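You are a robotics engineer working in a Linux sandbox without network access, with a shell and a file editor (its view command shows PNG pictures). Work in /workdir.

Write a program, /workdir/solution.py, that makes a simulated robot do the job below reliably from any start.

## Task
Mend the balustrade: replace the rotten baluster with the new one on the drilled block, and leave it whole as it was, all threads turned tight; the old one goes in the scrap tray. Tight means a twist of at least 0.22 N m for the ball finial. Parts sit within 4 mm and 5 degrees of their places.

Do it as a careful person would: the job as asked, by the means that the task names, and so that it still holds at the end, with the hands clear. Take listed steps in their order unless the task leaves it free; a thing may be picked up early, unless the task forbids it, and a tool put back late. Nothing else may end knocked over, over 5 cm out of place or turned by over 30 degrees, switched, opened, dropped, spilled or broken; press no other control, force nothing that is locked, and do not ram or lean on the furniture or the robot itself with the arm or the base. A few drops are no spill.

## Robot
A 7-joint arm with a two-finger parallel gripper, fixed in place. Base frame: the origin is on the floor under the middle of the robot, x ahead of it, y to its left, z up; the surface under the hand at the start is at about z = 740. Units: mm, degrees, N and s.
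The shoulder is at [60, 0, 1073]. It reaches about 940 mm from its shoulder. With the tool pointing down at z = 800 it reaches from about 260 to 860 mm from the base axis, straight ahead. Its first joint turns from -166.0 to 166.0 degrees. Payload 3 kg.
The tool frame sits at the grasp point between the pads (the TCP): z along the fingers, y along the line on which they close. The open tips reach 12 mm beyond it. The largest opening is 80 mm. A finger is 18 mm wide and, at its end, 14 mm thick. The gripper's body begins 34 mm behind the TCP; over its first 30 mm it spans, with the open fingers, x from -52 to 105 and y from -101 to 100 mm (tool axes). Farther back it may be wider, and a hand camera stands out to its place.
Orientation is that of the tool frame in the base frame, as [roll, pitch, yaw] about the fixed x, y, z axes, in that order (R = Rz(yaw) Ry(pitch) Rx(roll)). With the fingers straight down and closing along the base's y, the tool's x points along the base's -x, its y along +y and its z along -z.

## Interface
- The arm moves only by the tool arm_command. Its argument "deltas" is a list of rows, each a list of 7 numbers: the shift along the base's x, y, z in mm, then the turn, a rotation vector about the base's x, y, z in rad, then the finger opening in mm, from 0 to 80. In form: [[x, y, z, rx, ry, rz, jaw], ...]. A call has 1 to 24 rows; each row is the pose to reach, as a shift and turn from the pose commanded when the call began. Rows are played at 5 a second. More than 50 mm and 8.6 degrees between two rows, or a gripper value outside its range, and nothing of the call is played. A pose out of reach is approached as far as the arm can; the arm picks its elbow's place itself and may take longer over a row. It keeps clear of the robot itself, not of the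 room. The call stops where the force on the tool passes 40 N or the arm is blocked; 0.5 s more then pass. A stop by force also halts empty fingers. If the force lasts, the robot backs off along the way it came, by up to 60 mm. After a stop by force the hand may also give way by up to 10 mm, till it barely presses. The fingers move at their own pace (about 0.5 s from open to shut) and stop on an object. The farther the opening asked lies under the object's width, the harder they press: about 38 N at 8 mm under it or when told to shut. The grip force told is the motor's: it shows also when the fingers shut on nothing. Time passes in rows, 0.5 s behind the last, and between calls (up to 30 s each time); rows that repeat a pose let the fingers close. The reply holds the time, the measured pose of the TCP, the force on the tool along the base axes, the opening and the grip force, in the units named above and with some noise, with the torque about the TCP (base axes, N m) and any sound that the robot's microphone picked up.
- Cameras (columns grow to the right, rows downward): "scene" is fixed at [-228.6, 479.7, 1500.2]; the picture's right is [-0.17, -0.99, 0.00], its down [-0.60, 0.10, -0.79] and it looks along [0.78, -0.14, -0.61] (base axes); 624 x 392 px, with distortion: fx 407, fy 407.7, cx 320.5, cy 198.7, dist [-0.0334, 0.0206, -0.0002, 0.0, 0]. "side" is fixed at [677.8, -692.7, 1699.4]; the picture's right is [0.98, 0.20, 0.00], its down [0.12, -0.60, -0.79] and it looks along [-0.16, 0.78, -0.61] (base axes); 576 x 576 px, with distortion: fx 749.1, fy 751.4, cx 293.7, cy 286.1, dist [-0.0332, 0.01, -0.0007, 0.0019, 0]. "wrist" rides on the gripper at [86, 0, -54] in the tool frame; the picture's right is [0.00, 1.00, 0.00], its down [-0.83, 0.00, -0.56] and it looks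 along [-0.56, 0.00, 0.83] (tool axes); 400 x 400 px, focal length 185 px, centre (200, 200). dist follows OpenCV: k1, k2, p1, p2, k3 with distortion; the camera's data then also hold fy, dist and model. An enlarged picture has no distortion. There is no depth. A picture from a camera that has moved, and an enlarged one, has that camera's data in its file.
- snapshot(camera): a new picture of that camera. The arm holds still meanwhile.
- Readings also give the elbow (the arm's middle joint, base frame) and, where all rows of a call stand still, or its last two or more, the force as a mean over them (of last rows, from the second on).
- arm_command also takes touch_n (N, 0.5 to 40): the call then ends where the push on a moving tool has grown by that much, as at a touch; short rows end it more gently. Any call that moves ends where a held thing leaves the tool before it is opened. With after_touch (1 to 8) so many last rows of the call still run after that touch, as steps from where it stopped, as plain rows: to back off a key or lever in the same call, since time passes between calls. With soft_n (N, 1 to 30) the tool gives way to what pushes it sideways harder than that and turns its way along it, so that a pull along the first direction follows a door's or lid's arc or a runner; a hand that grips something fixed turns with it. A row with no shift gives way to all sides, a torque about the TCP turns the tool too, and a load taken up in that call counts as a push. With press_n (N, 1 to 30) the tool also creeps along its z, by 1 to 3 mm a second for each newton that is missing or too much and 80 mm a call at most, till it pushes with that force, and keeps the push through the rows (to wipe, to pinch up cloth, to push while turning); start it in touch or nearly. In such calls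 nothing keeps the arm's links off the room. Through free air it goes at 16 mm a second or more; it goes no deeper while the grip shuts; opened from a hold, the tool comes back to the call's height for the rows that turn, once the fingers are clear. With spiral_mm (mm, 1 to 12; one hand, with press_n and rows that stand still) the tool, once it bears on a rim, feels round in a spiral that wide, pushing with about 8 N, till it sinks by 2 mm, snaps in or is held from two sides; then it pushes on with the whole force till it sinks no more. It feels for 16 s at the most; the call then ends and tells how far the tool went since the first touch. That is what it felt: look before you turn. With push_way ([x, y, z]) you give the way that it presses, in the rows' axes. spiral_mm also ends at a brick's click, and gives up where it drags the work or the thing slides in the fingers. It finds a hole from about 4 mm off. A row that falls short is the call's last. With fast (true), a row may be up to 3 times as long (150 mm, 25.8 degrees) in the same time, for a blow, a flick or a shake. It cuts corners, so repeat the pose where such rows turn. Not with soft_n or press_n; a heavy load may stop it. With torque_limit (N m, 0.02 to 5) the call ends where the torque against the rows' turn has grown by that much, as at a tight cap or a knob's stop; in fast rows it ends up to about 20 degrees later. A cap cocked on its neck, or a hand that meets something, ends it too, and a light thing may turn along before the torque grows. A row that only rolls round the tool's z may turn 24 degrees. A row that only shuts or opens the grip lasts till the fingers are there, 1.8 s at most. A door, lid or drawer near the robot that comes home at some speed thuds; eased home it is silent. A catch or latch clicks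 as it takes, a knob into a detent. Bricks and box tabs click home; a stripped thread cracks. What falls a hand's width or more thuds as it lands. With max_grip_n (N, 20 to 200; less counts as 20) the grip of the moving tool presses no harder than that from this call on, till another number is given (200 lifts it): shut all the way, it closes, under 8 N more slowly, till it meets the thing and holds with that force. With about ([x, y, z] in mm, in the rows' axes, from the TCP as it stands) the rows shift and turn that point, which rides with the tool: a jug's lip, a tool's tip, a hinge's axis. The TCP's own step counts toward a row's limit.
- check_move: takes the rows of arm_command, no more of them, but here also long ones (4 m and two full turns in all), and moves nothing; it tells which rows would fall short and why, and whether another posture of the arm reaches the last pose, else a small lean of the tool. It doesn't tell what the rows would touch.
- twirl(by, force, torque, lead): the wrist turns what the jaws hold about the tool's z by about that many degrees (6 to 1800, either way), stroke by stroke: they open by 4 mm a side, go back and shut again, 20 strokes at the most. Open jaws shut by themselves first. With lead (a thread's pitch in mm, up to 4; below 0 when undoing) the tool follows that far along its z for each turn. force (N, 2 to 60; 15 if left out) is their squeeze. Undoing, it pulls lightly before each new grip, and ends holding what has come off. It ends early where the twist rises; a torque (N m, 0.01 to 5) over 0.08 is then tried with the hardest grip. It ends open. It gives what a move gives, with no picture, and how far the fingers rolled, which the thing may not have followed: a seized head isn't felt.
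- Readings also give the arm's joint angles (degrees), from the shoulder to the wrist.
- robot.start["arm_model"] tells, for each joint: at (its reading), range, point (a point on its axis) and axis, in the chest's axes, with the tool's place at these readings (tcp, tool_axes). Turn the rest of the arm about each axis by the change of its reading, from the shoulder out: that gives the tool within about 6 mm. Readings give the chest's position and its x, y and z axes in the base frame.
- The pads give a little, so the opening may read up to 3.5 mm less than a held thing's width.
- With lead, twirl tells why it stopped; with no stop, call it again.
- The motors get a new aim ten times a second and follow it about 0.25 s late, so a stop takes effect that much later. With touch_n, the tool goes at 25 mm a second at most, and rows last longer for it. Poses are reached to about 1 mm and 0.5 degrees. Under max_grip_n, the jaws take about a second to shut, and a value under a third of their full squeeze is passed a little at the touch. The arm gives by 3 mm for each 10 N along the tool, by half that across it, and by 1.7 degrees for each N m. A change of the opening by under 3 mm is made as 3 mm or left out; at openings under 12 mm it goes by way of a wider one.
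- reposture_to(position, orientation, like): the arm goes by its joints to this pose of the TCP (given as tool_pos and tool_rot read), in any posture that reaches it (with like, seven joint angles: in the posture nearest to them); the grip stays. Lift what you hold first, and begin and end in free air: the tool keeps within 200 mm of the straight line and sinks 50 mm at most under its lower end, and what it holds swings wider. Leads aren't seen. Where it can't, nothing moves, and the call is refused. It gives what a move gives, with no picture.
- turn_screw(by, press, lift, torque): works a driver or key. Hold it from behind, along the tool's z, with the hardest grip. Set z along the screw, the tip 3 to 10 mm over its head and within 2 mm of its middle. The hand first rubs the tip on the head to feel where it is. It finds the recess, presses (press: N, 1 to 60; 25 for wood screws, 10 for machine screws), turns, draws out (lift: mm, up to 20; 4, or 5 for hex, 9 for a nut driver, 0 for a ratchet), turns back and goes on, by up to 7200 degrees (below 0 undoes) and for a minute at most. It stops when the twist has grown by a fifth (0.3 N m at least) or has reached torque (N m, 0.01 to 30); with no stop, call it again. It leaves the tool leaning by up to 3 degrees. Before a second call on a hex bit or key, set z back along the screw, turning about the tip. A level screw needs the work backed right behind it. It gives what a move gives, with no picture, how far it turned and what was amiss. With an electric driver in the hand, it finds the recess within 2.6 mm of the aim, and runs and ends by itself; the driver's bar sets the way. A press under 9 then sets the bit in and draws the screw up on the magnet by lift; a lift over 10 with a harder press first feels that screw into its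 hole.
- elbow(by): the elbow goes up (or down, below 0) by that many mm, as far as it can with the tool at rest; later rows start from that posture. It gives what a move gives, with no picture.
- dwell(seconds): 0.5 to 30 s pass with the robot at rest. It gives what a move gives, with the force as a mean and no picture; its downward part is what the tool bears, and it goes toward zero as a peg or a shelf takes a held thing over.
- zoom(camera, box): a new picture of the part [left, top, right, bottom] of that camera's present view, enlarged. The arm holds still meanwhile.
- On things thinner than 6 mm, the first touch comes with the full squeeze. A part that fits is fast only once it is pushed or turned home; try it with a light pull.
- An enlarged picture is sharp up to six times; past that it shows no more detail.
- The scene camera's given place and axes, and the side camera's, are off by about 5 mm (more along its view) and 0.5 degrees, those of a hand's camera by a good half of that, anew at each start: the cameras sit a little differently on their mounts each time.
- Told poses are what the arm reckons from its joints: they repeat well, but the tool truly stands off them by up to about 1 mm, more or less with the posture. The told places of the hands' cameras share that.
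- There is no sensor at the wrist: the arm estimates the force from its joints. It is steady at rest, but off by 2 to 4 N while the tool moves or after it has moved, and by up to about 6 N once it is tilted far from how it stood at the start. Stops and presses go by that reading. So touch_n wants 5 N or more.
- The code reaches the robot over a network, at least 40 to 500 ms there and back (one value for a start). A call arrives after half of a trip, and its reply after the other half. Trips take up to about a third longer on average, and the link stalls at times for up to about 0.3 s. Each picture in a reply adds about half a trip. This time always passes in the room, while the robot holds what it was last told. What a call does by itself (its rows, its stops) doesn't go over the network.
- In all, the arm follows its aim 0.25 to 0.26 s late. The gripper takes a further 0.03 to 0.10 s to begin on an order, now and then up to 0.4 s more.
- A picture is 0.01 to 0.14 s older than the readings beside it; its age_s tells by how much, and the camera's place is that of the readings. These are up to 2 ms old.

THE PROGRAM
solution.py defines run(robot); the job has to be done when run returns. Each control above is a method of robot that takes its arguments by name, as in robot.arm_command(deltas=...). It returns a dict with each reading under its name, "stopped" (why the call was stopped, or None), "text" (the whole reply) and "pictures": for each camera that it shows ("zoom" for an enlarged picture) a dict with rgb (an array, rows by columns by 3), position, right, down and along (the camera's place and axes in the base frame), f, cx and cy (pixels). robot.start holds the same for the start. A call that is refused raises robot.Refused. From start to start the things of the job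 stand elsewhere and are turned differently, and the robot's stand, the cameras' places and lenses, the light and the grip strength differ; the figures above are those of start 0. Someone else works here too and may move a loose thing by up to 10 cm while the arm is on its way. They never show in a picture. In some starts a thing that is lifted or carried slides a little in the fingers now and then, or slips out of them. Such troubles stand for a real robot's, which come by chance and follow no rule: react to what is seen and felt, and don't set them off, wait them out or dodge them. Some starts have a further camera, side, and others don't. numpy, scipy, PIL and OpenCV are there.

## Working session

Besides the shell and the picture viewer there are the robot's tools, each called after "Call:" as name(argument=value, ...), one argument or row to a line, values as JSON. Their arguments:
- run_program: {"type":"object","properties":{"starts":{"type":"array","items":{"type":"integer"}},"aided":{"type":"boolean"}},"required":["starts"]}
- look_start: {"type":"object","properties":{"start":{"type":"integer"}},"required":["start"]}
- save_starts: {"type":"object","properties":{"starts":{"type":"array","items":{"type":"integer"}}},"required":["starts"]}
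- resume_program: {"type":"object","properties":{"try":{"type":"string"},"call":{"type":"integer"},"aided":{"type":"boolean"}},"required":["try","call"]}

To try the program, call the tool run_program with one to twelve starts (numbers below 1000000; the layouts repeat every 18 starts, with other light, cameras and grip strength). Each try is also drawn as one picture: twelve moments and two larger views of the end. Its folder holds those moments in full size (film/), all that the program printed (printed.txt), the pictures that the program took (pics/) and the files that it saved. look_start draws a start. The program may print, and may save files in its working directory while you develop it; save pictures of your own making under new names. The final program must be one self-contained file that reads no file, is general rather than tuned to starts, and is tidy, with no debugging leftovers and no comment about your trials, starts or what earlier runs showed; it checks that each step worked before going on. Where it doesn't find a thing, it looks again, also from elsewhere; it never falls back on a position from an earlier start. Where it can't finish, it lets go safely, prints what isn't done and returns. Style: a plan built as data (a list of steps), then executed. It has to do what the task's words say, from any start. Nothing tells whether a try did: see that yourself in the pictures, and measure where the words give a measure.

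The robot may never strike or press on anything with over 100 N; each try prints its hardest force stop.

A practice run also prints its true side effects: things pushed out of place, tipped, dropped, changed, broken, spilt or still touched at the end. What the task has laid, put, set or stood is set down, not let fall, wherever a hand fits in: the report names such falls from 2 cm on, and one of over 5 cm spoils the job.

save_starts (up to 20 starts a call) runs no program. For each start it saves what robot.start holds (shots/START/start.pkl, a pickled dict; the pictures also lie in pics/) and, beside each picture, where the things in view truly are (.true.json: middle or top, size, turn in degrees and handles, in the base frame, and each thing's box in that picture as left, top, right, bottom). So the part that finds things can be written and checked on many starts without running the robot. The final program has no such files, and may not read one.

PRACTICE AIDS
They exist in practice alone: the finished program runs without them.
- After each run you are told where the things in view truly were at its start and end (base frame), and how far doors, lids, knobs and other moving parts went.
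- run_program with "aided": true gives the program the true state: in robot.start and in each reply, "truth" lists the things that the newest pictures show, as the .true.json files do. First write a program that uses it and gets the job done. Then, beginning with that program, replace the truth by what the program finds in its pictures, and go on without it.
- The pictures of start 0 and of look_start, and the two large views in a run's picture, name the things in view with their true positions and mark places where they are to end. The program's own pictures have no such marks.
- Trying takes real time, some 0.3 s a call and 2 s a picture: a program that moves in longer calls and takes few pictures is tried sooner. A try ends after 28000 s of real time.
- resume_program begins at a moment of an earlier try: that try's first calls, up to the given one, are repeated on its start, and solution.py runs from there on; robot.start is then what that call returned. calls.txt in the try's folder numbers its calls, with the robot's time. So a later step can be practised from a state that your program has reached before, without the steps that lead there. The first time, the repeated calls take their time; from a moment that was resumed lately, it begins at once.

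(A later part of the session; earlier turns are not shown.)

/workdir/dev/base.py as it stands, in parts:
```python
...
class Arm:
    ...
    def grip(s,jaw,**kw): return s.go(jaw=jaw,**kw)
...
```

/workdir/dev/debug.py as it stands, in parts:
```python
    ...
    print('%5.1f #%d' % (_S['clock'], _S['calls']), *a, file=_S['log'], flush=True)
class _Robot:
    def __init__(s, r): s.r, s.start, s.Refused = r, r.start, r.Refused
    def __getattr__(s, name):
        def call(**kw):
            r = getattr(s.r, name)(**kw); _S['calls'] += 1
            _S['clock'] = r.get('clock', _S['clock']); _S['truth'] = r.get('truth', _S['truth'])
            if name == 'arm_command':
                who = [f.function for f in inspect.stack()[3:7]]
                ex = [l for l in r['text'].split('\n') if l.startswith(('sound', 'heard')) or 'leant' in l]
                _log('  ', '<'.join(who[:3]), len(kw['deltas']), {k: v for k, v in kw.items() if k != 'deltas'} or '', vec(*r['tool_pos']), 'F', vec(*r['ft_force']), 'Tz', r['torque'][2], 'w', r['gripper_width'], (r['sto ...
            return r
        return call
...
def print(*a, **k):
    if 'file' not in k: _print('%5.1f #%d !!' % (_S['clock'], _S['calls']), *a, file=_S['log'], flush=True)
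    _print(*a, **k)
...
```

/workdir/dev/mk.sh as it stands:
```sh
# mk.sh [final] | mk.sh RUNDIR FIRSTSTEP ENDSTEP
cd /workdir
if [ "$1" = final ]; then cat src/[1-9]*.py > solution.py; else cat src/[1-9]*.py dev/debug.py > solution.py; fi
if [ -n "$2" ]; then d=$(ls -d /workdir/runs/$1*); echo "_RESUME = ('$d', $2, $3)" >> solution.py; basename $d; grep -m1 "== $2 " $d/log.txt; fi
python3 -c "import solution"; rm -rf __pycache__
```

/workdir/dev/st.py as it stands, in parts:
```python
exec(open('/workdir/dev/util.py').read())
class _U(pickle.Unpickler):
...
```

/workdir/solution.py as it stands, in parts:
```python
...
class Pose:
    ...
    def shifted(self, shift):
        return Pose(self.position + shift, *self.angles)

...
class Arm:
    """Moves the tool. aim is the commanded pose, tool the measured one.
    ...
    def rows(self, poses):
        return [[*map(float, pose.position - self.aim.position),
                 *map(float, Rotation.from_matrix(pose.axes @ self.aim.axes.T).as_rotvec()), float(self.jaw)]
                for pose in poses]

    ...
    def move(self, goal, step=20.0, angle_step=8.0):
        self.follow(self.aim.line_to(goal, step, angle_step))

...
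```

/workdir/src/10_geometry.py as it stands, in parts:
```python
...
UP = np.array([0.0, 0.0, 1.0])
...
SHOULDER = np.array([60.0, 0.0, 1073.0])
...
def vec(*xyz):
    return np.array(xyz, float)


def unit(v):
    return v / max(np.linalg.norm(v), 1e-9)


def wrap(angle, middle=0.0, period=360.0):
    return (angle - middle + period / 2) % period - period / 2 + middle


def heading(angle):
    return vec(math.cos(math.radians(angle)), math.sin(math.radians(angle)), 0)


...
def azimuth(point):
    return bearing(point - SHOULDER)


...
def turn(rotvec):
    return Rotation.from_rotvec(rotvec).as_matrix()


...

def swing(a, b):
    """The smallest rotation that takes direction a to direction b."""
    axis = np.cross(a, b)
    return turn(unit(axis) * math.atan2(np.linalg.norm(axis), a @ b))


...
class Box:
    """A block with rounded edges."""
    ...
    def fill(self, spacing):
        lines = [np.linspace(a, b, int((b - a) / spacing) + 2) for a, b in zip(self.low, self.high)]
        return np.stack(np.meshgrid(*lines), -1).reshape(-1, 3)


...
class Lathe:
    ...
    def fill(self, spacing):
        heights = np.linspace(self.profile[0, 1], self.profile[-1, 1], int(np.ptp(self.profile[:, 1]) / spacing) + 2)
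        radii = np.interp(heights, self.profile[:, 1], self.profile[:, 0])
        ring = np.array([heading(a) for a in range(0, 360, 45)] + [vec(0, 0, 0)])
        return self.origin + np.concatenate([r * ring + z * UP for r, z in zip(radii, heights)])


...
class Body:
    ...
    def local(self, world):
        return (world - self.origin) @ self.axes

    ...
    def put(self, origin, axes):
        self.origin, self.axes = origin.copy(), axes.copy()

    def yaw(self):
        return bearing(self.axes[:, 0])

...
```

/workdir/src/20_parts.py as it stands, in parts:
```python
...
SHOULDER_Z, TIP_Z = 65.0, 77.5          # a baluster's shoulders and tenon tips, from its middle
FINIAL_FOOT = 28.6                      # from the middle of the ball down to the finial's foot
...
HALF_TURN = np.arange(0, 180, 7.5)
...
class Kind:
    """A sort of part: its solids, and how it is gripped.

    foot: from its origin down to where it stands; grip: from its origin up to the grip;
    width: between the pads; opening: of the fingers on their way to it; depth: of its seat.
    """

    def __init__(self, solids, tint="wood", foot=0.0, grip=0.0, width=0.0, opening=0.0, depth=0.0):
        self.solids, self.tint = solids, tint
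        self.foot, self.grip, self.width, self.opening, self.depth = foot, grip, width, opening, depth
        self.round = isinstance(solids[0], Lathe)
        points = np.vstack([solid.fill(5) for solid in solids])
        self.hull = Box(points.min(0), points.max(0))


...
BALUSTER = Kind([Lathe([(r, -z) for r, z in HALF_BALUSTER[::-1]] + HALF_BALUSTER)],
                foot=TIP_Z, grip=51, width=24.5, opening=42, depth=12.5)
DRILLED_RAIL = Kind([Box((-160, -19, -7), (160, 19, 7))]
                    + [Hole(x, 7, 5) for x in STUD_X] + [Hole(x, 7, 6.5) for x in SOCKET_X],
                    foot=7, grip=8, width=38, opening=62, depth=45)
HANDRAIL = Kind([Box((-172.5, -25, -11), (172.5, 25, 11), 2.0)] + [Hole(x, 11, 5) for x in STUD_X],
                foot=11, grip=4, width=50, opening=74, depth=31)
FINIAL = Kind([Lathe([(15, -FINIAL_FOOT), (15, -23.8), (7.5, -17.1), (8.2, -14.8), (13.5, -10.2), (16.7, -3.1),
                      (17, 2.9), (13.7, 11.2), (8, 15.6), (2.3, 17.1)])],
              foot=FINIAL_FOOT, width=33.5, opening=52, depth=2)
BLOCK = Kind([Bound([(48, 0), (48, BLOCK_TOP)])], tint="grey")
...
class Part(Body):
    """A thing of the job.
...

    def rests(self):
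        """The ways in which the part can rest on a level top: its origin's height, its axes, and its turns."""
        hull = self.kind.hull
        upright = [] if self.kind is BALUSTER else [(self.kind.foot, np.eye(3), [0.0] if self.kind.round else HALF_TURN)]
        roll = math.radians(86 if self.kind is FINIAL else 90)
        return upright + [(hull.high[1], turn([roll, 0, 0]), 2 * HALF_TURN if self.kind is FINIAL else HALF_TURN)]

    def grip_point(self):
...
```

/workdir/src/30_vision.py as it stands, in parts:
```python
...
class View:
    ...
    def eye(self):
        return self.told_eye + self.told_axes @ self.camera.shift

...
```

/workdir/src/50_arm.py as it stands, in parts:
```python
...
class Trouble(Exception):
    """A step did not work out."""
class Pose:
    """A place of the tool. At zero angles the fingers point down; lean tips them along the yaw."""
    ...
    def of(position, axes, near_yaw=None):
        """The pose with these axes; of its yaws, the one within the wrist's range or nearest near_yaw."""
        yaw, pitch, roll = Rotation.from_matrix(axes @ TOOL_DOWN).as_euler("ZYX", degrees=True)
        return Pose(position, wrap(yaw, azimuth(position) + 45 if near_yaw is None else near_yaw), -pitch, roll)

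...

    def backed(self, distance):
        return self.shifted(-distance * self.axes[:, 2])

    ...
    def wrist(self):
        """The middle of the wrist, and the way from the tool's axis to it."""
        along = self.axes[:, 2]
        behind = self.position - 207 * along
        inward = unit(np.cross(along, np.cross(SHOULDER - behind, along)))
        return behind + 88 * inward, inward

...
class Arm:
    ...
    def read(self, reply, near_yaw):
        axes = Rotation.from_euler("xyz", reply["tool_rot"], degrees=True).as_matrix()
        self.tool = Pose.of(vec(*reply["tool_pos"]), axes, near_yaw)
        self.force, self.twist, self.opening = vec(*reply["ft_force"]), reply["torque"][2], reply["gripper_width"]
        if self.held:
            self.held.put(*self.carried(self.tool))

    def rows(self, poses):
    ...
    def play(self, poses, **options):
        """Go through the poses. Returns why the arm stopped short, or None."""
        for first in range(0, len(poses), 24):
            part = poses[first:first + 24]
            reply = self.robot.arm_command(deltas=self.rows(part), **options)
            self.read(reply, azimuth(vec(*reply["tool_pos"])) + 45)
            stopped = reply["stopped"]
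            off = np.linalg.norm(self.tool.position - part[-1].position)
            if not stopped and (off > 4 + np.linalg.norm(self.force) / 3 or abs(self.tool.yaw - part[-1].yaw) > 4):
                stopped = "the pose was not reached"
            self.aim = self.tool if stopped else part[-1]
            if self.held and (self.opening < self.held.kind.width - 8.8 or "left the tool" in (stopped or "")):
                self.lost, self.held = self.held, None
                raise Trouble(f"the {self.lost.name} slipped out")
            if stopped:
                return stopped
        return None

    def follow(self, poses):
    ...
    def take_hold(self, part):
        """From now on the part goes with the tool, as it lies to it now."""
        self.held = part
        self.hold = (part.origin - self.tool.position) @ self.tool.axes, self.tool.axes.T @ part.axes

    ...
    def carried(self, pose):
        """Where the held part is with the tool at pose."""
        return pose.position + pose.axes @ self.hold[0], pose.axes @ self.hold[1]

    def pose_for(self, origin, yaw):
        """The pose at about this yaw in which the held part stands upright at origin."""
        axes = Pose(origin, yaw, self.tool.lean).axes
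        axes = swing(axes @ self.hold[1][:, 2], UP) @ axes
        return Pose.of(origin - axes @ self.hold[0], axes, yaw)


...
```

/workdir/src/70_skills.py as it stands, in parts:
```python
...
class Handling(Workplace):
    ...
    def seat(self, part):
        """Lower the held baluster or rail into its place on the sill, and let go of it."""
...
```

```bash
cd /workdir && python3 - <<'E'
import re
s=open('dev/debug.py').read()
s=s.replace("r.get('sound', ''), *ex)","r.get('sound', ''), *ex, 'J', ' '.join('%d' % a for a in r['joint angles']), 'sw %d' % _swivel(r))")
s=s.replace("if l.startswith(('sound', 'heard')) or 'leant' in l]","if l.startswith(('sound', 'heard', 'out of reach')) or 'leant' in l]")
s=s.replace("class _Robot:","""def _swivel(r):
    axes = Rotation.from_euler('xyz', r['tool_rot'], degrees=True).as_matrix()
    span = unit(Pose.of(vec(*r['tool_pos']), axes).wrist()[0] - SHOULDER); e = vec(*r['elbow']) - SHOULDER
    side = unit(np.cross(UP, span)); return math.degrees(math.atan2(e @ side, e @ np.cross(span, side)))
class _Robot:""")
open('dev/debug.py','w').write(s)
E
sh dev/mk.sh 024_start14 2 8; grep '== ' runs/024_start14/log.txt
```

```text
024_start14
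 33.1 #16 == 2 unscrew the first finial
  0.0 #0 == 0 find the balustrade
 19.0 #8 == 1 look the bench over
 33.1 #16 == 2 unscrew the first finial
148.2 #66 == 3 unscrew the second finial
269.2 #117 == 4 lift the handrail off
308.7 #133 == 5 lift the drilled rail off
339.4 #148 == 6 find the rotten baluster
346.4 #152 == 7 lay the rotten baluster in the tray
386.1 #173 == 7 lay the rotten baluster in the tray
428.2 #195 == 7 lay the rotten baluster in the tray
```

Call:
resume_program(
  try="024_start14",
  call=16,
  aided=true,
)

```text
start 14: the program ran to its end; ended at 387 s after 156 calls; force stops 0; side effects: none; picture: runs/028_start14/film.png
truly, at the start (base frame, mm): balustrade sill middle [536.0, 243.0, 846.0], turned 4.0 degrees; baluster middle [456.0, 237.0, 841.0], turned 4.0 degrees; baluster middle [675.0, -28.0, 829.0], turned -70.0 degrees; baluster middle [563.0, 245.0, 841.0], turned 4.0 degrees; baluster middle [617.0, 249.0, 841.0], turned 4.0 degrees; drilled rail middle [536.0, 243.0, 913.0], turned 4.0 degrees; handrail middle [536.0, 243.0, 931.0], turned 4.0 degrees; ball finial middle [402.0, 233.0, 965.0], turned 4.0 degrees; ball finial middle [671.0, 253.0, 965.0], turned 4.0 degrees; rotten baluster middle [509.0, 241.0, 841.0], turned 4.0 degrees; drilled block middle [675.0, -28.0, 752.0], turned -70.0 degrees
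truly, at the end (base frame, mm): balustrade sill middle [535.0, 242.0, 846.0], turned 4.0 degrees; baluster middle [454.0, 236.0, 841.0], turned 4.0 degrees; baluster middle [675.0, -28.0, 829.0], turned -70.0 degrees; baluster middle [561.0, 244.0, 841.0], turned 4.0 degrees; baluster middle [615.0, 249.0, 841.0], turned 5.0 degrees; drilled rail middle [240.0, 591.0, 747.0], turned -137.0 degrees; handrail middle [801.0, 91.0, 751.0], turned -13.0 degrees; ball finial middle [540.0, 51.0, 763.0], turned 56.0 degrees; ball finial middle [160.0, 410.0, 763.0], turned -99.0 degrees; rotten baluster middle [314.0, 461.0, 757.0], turned 137.0 degrees; scrap tray top [324.0, 465.0, 744.0], turned -45.0 degrees; scrap tray middle [324.0, 465.0, 755.0], turned -45.0 degrees; leaflet middle [625.0, 584.0, 873.0], turned -36.0 degrees
The balustrade is mended.
```

```bash
cd /workdir && grep ' J ' runs/028_start14/log.txt | sed -E 's/ F \[.*\] Tz.* J / J /; s/\{.*\}//' | awk '{print}' | grep -E 'travel|stroke' | cut -c1-150 | awk 'NR%1==0' | grep -v 'stroke' | head -50;  grep 'stroke' runs/028_start14/log.txt | sed -E 's/.* J //' | awk 'NR%4==0' | head -30
```

```text
 39.4 #17    travel<reach_for<grip_ball 24  [ 401.4  232.8 1035.8] J 14 -22 18 146 8 55 93 sw 7
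 40.2 #18    travel<reach_for<grip_ball 1  [ 401.3  232.9 1035.9] J 14 -22 18 146 8 55 93 sw 7
 41.7 #20    travel<reach_for<grip_ball 2  [ 401.1  232.8 1012.3] J 14 -20 19 148 8 51 93 sw 7
139.3 #61    travel<set_down<take_off_finial 22  [538.7  49.  823.5] J 33 18 -24 140 18 24 -193 sw 9
153.1 #67    travel<reach_for<grip_ball 24  [ 607.7  154.9 1037.9] J 31 5 -16 116 2 57 -36 sw 1
157.4 #68    travel<reach_for<grip_ball 18  [ 669.9  252.2 1035.3] J 49 24 -31 94 13 64 91 sw 13
158.9 #70    travel<reach_for<grip_ball 2  [ 668.7  252.2 1012. ] J 48 25 -30 96 14 61 91 sw 14
258.4 #111    travel<set_down<take_off_finial 24  [ 269.3  420.9 1053.3] J 31 -14 30 135 8 57 -3 sw 8
262.9 #112    travel<set_down<take_off_finial 19  [159.7 409.8 823.5] J 30 13 40 151 -28 20 80 sw -11
275.6 #118    travel<reach_for<take 21  [ 484.9  239.  1084.8] J 8 -11 20 128 4 62 21 sw 4
278.0 #120    travel<reach_for<take 6  [534.2 241.8 976.1] J 7 4 20 128 -2 47 24 sw -1
295.6 #126    travel<set_down<take_off_rail 24  [800.6  90.1 809.4] J 0 55 8 73 -9 52 24 sw -8
296.5 #127    travel<set_down<take_off_rail 1  [800.5  90.  809.6] J 0 55 8 73 -9 52 24 sw -8
309.0 #133    travel<reach_for<take 19  [ 484.   237.6 1069.7] J 9 -10 19 130 3 60 22 sw 3
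311.3 #135    travel<reach_for<take 6  [534.2 240.9 961.7] J 8 5 18 129 -3 45 25 sw -2
325.9 #141    travel<set_down<take_off_rail 24  [ 361.5  507.1 1039. ] J 23 11 38 112 -7 59 -92 sw -7
331.0 #142    travel<set_down<take_off_rail 22  [239.9 590.3 808.1] J 37 42 36 109 -37 40 -126 sw -27
345.3 #148    travel<look_from_above<find_rotten 24  [ 530.8  259.1 1058.3] J 1 0 29 120 -8 61 -72 sw 0
346.6 #149    travel<look_from_above<find_rotten 3  [ 540.2  236.5 1059.8] J 0 0 28 120 -8 62 -67 sw 0
349.3 #152    travel<reach_for<take 6  [506.  239.1 956.2] J 0 2 27 134 -1 43 -38 sw -1
350.8 #154    travel<reach_for<take 2  [506.3 239.1 932.5] J 1 5 26 135 -3 39 -37 sw -2
362.3 #160    travel<look_from_above<lay_in_tray 17  [ 266.4  367.7 1179.4] J 12 -27 39 121 15 87 -14 sw 22
368.9 #163    travel<lay_in_tray<scrap 21  [332.3 477.2 900.1] J 16 16 37 134 -86 13 -91 sw -14
387.0 #171    travel<look_from_above<scrap 21  [ 282.9  397.8 1040. ] J 16 -12 42 132 8 65 -6 sw 9
```

```bash
cd /workdir && grep -E 'travel' runs/024_start14/log.txt | sed -E 's/ F \[.*//' | head -26 | tail -22; cat src/[1-9]*.py > solution.py && cat >> solution.py <<'E'

def run(robot):
    np.set_printoptions(precision=1, suppress=True)
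    def show(r): print(r['clock'], r['tool_pos'], r['tool_rot'], r['joint angles'], r['elbow'], r['stopped'], [l for l in r['text'].split('\n') if not l.startswith(('clock','tool_','ft_','torque','gripper','joint angles','elbow:','chest','mean'))])
    r=robot.dwell(seconds=0.5); show(r)
    robot.start.update(r)
    arm=Arm(robot); arm.jaw=15
    print(robot.check_move(deltas=arm.rows([arm.aim.shifted(200*UP)])))
    print(robot.check_move(deltas=arm.rows([arm.aim.shifted(200*UP), arm.aim.shifted(2000*UP)])))
    arm.move(arm.aim.shifted(250*UP))
    r=robot.dwell(seconds=0.5); show(r)
    for k in range(3):
        q=np.array(r['joint angles']); q[0]+=q[2]; q[2]=q[4]=0
        try:
            r=robot.reposture_to(position=r['tool_pos'], orientation=r['tool_rot'], like=list(map(float,q))); show(r)
        except robot.Refused as e: print(e)
E
```

```text
 23.1 #9    travel<look_from_above<sweep 14  [ 620.3  -49.2 1210.2]
 26.4 #11    travel<look_from_above<sweep 12  [ 575.4  223.1 1210.4]
 29.8 #13    travel<look_from_above<sweep 12  [ 408.7  441.  1210.5]
 33.1 #15    travel<look_from_above<sweep 12  [ 157.3  553.6 1210.5]
 42.2 #17    travel<reach_for<grip_ball 24  [ 401.3  231.6 1036.1]
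 43.0 #18    travel<reach_for<grip_ball 1  [ 401.2  231.8 1036.2]
 44.5 #20    travel<reach_for<grip_ball 2  [ 401.4  231.8 1012.3]
140.6 #61    travel<set_down<take_off_finial 22  [539.8  49.6 823.8]
154.1 #67    travel<reach_for<grip_ball 24  [ 607.7  154.5 1038. ]
158.4 #68    travel<reach_for<grip_ball 18  [ 670.5  252.  1035.1]
159.8 #70    travel<reach_for<grip_ball 2  [ 669.4  251.8 1012.8]
259.0 #111    travel<set_down<take_off_finial 24  [160.7 410.3 958.5]
261.3 #112    travel<set_down<take_off_finial 8  [160.8 410.1 824.1]
275.0 #118    travel<reach_for<take 24  [ 402.4  317.1 1071.3]
277.5 #119    travel<reach_for<take 9  [ 485.   238.5 1084.7]
279.8 #121    travel<reach_for<take 6  [535.7 241.9 976.4]
297.7 #127    travel<set_down<take_off_rail 24  [ 787.9   97.3 1039.6]
301.1 #128    travel<set_down<take_off_rail 14  [799.8  90.4 809.4]
312.8 #134    travel<reach_for<take 16  [ 584.5  245.9 1070.3]
315.1 #136    travel<reach_for<take 6  [534.3 241.4 962.6]
329.8 #142    travel<set_down<take_off_rail 24  [240.4 589.6 886.4]
331.5 #143    travel<set_down<take_off_rail 5  [240.  590.1 809.6]
```

Call:
resume_program(
  try="024_start14",
  call=160,
)

```text
start 14: the program crashed; ended at 361 s after 3 calls; force stops 0; side effects: grille rotten is still touched; picture: runs/029_start14/film.png
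truly, at the start (base frame, mm): balustrade sill middle [536.0, 243.0, 846.0], turned 4.0 degrees; baluster middle [456.0, 237.0, 841.0], turned 4.0 degrees; baluster middle [675.0, -28.0, 829.0], turned -70.0 degrees; baluster middle [563.0, 245.0, 841.0], turned 4.0 degrees; baluster middle [617.0, 249.0, 841.0], turned 4.0 degrees; drilled rail middle [536.0, 243.0, 913.0], turned 4.0 degrees; handrail middle [536.0, 243.0, 931.0], turned 4.0 degrees; ball finial middle [402.0, 233.0, 965.0], turned 4.0 degrees; ball finial middle [671.0, 253.0, 965.0], turned 4.0 degrees; rotten baluster middle [509.0, 241.0, 841.0], turned 4.0 degrees; drilled block middle [675.0, -28.0, 752.0], turned -70.0 degrees
truly, at the end (base frame, mm): balustrade sill middle [535.0, 242.0, 846.0], turned 4.0 degrees; baluster middle [454.0, 236.0, 841.0], turned 4.0 degrees; baluster middle [675.0, -28.0, 829.0], turned -70.0 degrees; baluster middle [562.0, 245.0, 841.0], turned 5.0 degrees; baluster middle [616.0, 249.0, 841.0], turned 5.0 degrees; drilled rail middle [241.0, 592.0, 747.0], turned 43.0 degrees; handrail middle [800.0, 91.0, 751.0], turned 177.0 degrees; ball finial middle [540.0, 50.0, 763.0], turned 54.0 degrees; ball finial middle [161.0, 410.0, 763.0], turned 80.0 degrees; rotten baluster middle [508.0, 240.0, 867.0], turned 5.0 degrees; scrap tray top [324.0, 465.0, 744.0], turned -45.0 degrees; scrap tray middle [324.0, 465.0, 755.0], turned -45.0 degrees; drilled block middle [675.0, -28.0, 752.0], turned -70.0 degrees; leaflet middle [625.0, 584.0, 873.0], turned -36.0 degrees
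360.3 [507.4, 240.0, 916.8] [179.9, 0.3, -112.1] [-75.3, -30.1, 103.3, 132.9, 41.8, 47.7, -68.9] [93.1, 190.0, 1337.0] None []
{'stopped': None, 'text': 'every row is in reach', 'every row is in reach': '', 'pictures': {}}
Traceback (most recent call last):
  File "solution.py", line 1614, in run
    print(robot.check_move(deltas=arm.rows([arm.aim.shifted(200*UP), arm.aim.shifted(2000*UP)])))
          ~~~~~~~~~~~~~~~~^^^^^^^^^^^^^^^^^^^^^^^^^^^^^^^^^^^^^^^^^^^^^^^^^^^^^^^^^^^^^^^^^^^^^^
Refused: 2000.0000000000002 is not a number from -1500 to 1500
```

```bash
cd /workdir && cat src/[1-9]*.py > solution.py && cat >> solution.py <<'E'

def run(robot):
    np.set_printoptions(precision=1, suppress=True)
    def show(r): print(r['clock'], r['tool_pos'], r['tool_rot'], r['joint angles'], r['elbow'], r['stopped'], [l for l in r['text'].split('\n') if not l.startswith(('clock','tool_','ft_','torque','gripper','joint angles','elbow:','chest','mean'))])
    r=robot.dwell(seconds=0.5); show(r)
    robot.start.update(r)
    arm=Arm(robot); arm.jaw=15
    print(robot.check_move(deltas=arm.rows([arm.aim.shifted(200*UP), arm.aim.shifted(1000*UP)])))
    arm.move(arm.aim.shifted(250*UP))
    r=robot.dwell(seconds=0.5); show(r)
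    r=robot.elbow(by=20); show(r)
    r=robot.elbow(by=100); show(r)
    for k in range(2):
        q=np.array(r['joint angles']); q[0]+=q[2]; q[2]=q[4]=0
        try:
            r=robot.reposture_to(position=r['tool_pos'], orientation=r['tool_rot'], like=list(map(float,q))); show(r)
        except robot.Refused as e: print(e)
E
```

```text
(no output)
```

Call:
resume_program(
  try="024_start14",
  call=160,
)

```text
start 14: the program ran to its end; ended at 371 s after 8 calls; force stops 0; side effects: grille rotten is still touched; picture: runs/030_start14/film.png
truly, at the start (base frame, mm): balustrade sill middle [536.0, 243.0, 846.0], turned 4.0 degrees; baluster middle [456.0, 237.0, 841.0], turned 4.0 degrees; baluster middle [675.0, -28.0, 829.0], turned -70.0 degrees; baluster middle [563.0, 245.0, 841.0], turned 4.0 degrees; baluster middle [617.0, 249.0, 841.0], turned 4.0 degrees; drilled rail middle [536.0, 243.0, 913.0], turned 4.0 degrees; handrail middle [536.0, 243.0, 931.0], turned 4.0 degrees; ball finial middle [402.0, 233.0, 965.0], turned 4.0 degrees; ball finial middle [671.0, 253.0, 965.0], turned 4.0 degrees; rotten baluster middle [509.0, 241.0, 841.0], turned 4.0 degrees; drilled block middle [675.0, -28.0, 752.0], turned -70.0 degrees
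truly, at the end (base frame, mm): balustrade sill middle [535.0, 242.0, 846.0], turned 4.0 degrees; baluster middle [454.0, 236.0, 841.0], turned 4.0 degrees; baluster middle [675.0, -28.0, 829.0], turned -70.0 degrees; baluster middle [562.0, 245.0, 841.0], turned 5.0 degrees; baluster middle [616.0, 249.0, 841.0], turned 5.0 degrees; drilled rail middle [241.0, 592.0, 747.0], turned 43.0 degrees; handrail middle [800.0, 91.0, 751.0], turned 177.0 degrees; ball finial middle [540.0, 50.0, 763.0], turned 54.0 degrees; ball finial middle [161.0, 410.0, 763.0], turned 80.0 degrees; rotten baluster middle [508.0, 241.0, 1117.0], turned 5.0 degrees; scrap tray top [324.0, 465.0, 744.0], turned -45.0 degrees
360.3 [507.4, 240.0, 916.8] [179.9, 0.3, -112.1] [-75.3, -30.1, 103.3, 132.9, 41.8, 47.7, -68.9] [93.1, 190.0, 1337.0] None []
{'stopped': None, 'text': 'would fall short: row 2 (row 2: the arm is stretched; short by 468.0 mm and 0.0 degrees; no clear posture reaches the last pose from here)', 'would fall short': 'row 2 (row 2: the arm is stretched; short by 468.0 mm and 0.0 degrees; no clear posture reaches the last pose from here)', 'pictures': {}}
364.9 [506.8, 239.6, 1167.0] [179.9, 0.3, -112.1] [-50.9, -30.7, 65.2, 114.2, 28.3, 80.9, -61.9] [35.0, 149.1, 1361.9] None []
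366.0 [507.2, 240.7, 1166.7] [179.8, 0.3, -112.0] [-43.1, -23.6, 61.3, 114.7, 21.4, 78.0, -56.6] [43.1, 115.0, 1377.8] None []
367.4 [507.4, 240.1, 1167.3] [179.8, 0.3, -112.1] [-22.9, -14.8, 46.1, 115.3, 11.3, 75.2, -48.6] [60.0, 64.9, 1393.1] None ['out of reach, approached as far as the arm can: row 1']
369.5 [507.8, 240.2, 1167.3] [180.0, 0.4, -112.1] [20.8, -9.9, 6.8, 115.6, 1.5, 74.0, -40.9] [81.0, 18.0, 1398.0] None []
370.6 [507.7, 240.0, 1167.4] [180.0, 0.4, -112.1] [25.5, -9.9, 2.4, 115.6, 0.7, 74.0, -40.3] [83.0, 15.0, 1398.0] None []
```

```bash
cd /workdir && cp -r src dev/src_v1 && python3 - <<'E'
def edit(path, *pairs):
    s=open(path).read()
    for a,b in pairs:
        assert s.count(a)==1,(path,a,s.count(a))
        s=s.replace(a,b)
    open(path,'w').write(s)

edit('src/20_parts.py',
('''    foot: from its origin down to where it stands; grip: from its origin up to the grip;
    width: between the pads; opening: of the fingers on their way to it; depth: of its seat.
    """

    def __init__(self, solids, tint="wood", foot=0.0, grip=0.0, width=0.0, opening=0.0, depth=0.0):
        self.solids, self.tint = solids, tint
        self.foot, self.grip, self.width, self.opening, self.depth = foot, grip, width, opening, depth
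        self.round = isinstance(solids[0], Lathe)
        points = np.vstack([solid.fill(5) for solid in solids])
        self.hull = Box(points.min(0), points.max(0))
''','''    grip: from its origin up to the grip; width: between the pads; opening: of the fingers on their way to it;
    depth: of its seat; tilts: the angles at which it may come to rest after a fall, lying flat first.
    """

    def __init__(self, solids, tint="wood", grip=0.0, width=0.0, opening=0.0, depth=0.0, tilts=(90, 0)):
        self.solids, self.tint, self.tilts = solids, tint, tilts
        self.grip, self.width, self.opening, self.depth = grip, width, opening, depth
        self.round = isinstance(solids[0], Lathe)
        self.points = np.vstack([solid.fill(5) for solid in solids])
        self.hull = Box(self.points.min(0), self.points.max(0))

    def height(self, tilt):
        """How high its origin is over what it rests on, when it is tipped by this angle."""
        return -(self.points @ tipped(tilt).T)[:, 2].min()
'''),
("foot=TIP_Z, grip=51, width=24.5, opening=42, depth=12.5)","grip=51, width=24.5, opening=42, depth=12.5, tilts=(90, 72, 50, 25))"),
("foot=7, grip=8","grip=8"),("foot=11, grip=4","grip=4"),
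("foot=FINIAL_FOOT, width=33.5, opening=52, depth=2)","width=33.5, opening=52, depth=2, tilts=(86, 0))"),
('''    def rests(self):
        """The ways in which the part can rest on a level top: its origin's height, its axes, and its turns."""
        hull = self.kind.hull
        upright = [] if self.kind is BALUSTER else [(self.kind.foot, np.eye(3), [0.0] if self.kind.round else HALF_TURN)]
        roll = math.radians(86 if self.kind is FINIAL else 90)
        return upright + [(hull.high[1], turn([roll, 0, 0]), 2 * HALF_TURN if self.kind is FINIAL else HALF_TURN)]
''','''    def lies(self):
        return self.tilt() > 12

    def turns(self):
        """The turns about the upright that make the part look different."""
        if not self.kind.round:
            return HALF_TURN
        return np.r_[HALF_TURN, HALF_TURN + 180] if self.lies() else [0.0]

    def upright_lean(self, grip):
        """The lean at which the tool, once it holds the part in this grip, has it upright."""
        head = self.axes[:, 2] * (-1 if self.kind is BALUSTER and self.local(grip.position)[2] < 0 else 1)
        return grip.lean - math.degrees(math.atan2(-head @ heading(grip.yaw), head[2]))
'''))

edit('src/10_geometry.py',
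('''def swing(a, b):''','''def tipped(angle):
    return turn([math.radians(angle), 0, 0])


def swing(a, b):'''))

edit('src/50_arm.py',
('''    def backed(self, distance):''','''    def at_height(self, z):
        return self.shifted((z - self.position[2]) * UP)

    def backed(self, distance):'''),
('''        self.force, self.twist, self.opening = vec(*reply["ft_force"]), reply["torque"][2], reply["gripper_width"]
        if self.held:
            self.held.put(*self.carried(self.tool))
''','''        self.force, self.twist = vec(*reply["ft_force"]), reply["torque"][2]
        self.opening, self.joints = reply["gripper_width"], vec(*reply["joint angles"])
        if self.held:
            self.held.put(*self.carried(self.tool))

    def note(self, reply, goal):
        """Take in the reply to a move. Returns why the arm stopped short of goal, or None."""
        self.read(reply, azimuth(vec(*reply["tool_pos"])) + 45)
        stopped = reply["stopped"]
        off = np.linalg.norm(self.tool.position - goal.position)
        if not stopped and (off > 4 + np.linalg.norm(self.force) / 3 or abs(self.tool.yaw - goal.yaw) > 4):
            stopped = "the pose was not reached"
        self.aim = self.tool if stopped else goal
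        if self.held and (self.opening < self.held.kind.width - 8.8 or "left the tool" in (stopped or "")):
            self.lost, self.held = self.held, None
            raise Trouble(f"the {self.lost.name} slipped out")
        return stopped
'''),
('''            part = poses[first:first + 24]
            reply = self.robot.arm_command(deltas=self.rows(part), **options)
            self.read(reply, azimuth(vec(*reply["tool_pos"])) + 45)
            stopped = reply["stopped"]
            off = np.linalg.norm(self.tool.position - part[-1].position)
            if not stopped and (off > 4 + np.linalg.norm(self.force) / 3 or abs(self.tool.yaw - part[-1].yaw) > 4):
                stopped = "the pose was not reached"
            self.aim = self.tool if stopped else part[-1]
            if self.held and (self.opening < self.held.kind.width - 8.8 or "left the tool" in (stopped or "")):
                self.lost, self.held = self.held, None
                raise Trouble(f"the {self.lost.name} slipped out")
            if stopped:
                return stopped
        return None
''','''            batch = poses[first:first + 24]
            stopped = self.note(self.robot.arm_command(deltas=self.rows(batch), **options), batch[-1])
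            if stopped:
                return stopped
        return None

    def reaches(self, poses):
        """Whether the joints can go through these poses from where they are."""
        some = poses[::-math.ceil(len(poses) / 24)][::-1]
        return "fall short" not in self.robot.check_move(deltas=self.rows(some))["text"]

    def drift(self):
        """How far the first joint has turned away from the hand; that swings the elbow aside."""
        return wrap(self.joints[0] - azimuth(self.tool.wrist()[0]))

    def straighten(self):
        """Bring the elbow back up, bit by bit. The hand needs free air around it."""
        for _ in range(4):
            drift = self.drift()
            if abs(drift) < 15:
                return
            like = self.joints - min(1, 45 / abs(drift)) * vec(drift, 0, self.joints[2], 0, 0, 0, 0)
            angles = Rotation.from_matrix(self.aim.axes).as_euler("xyz", degrees=True)
            try:
                reply = self.robot.reposture_to(position=self.aim.position.tolist(), orientation=angles.tolist(),
                                                like=like.tolist())
            except self.robot.Refused:
                return
            self.note(reply, self.aim)
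'''),
('''    def pose_for(self, origin, yaw):
        """The pose at about this yaw in which the held part stands upright at origin."""
        axes = Pose(origin, yaw, self.tool.lean).axes
        axes = swing(axes @ self.hold[1][:, 2], UP) @ axes
''','''    def pose_for(self, origin, yaw, tilt=0.0):
        """The pose at about this yaw that has the held part at origin: upright, or its foot tipped along the yaw."""
        head = self.hold[1][:, 2]
        axes = Pose(origin, yaw, tilt + math.degrees(math.atan2(-head[0], -head[2]))).axes
        axes = swing(axes @ head, -Pose(origin, yaw, tilt).axes[:, 2]) @ axes
'''))
E
python3 - <<'E'
exec(open('/workdir/dev/util.py').read())
class A(Arm):
    def __init__(s): pass
for lean,tilt in ((0,0),(20,0),(24,90),(-44,-90),(0,86)):
    a=A(); a.tool=Pose((500,0,800),30,lean); p=Part('f',FINIAL); p.put(vec(500,0,800),Pose((0,0,0),30,tilt).axes@np.diag([1,-1,-1.])); a.take_hold(p)
    print(lean,tilt,a.pose_for(p.origin,50).angles,a.pose_for(p.origin,50,tilt).angles,p.upright_lean(a.tool),FINIAL.height(tilt),BALUSTER.height(tilt))
E
```

```text
0 0 [50. -0.  0.] [50. -0.  0.] 0.0 28.6 77.5
20 0 [50. 20.  0.] [50. 20.  0.] 20.0 28.6 77.5
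24 90 [ 50. -66.   0.] [50. 24.  0.] -66.0 16.805180722891567 12.716308593750009
-44 -90 [50. 46. -0.] [ 50. -44.  -0.] 46.0 16.805180722891567 12.716308593750009
0 86 [ 50. -86.  -0.] [50. -0.  0.] -86.0 16.958495902979347 15.764708129037388
```

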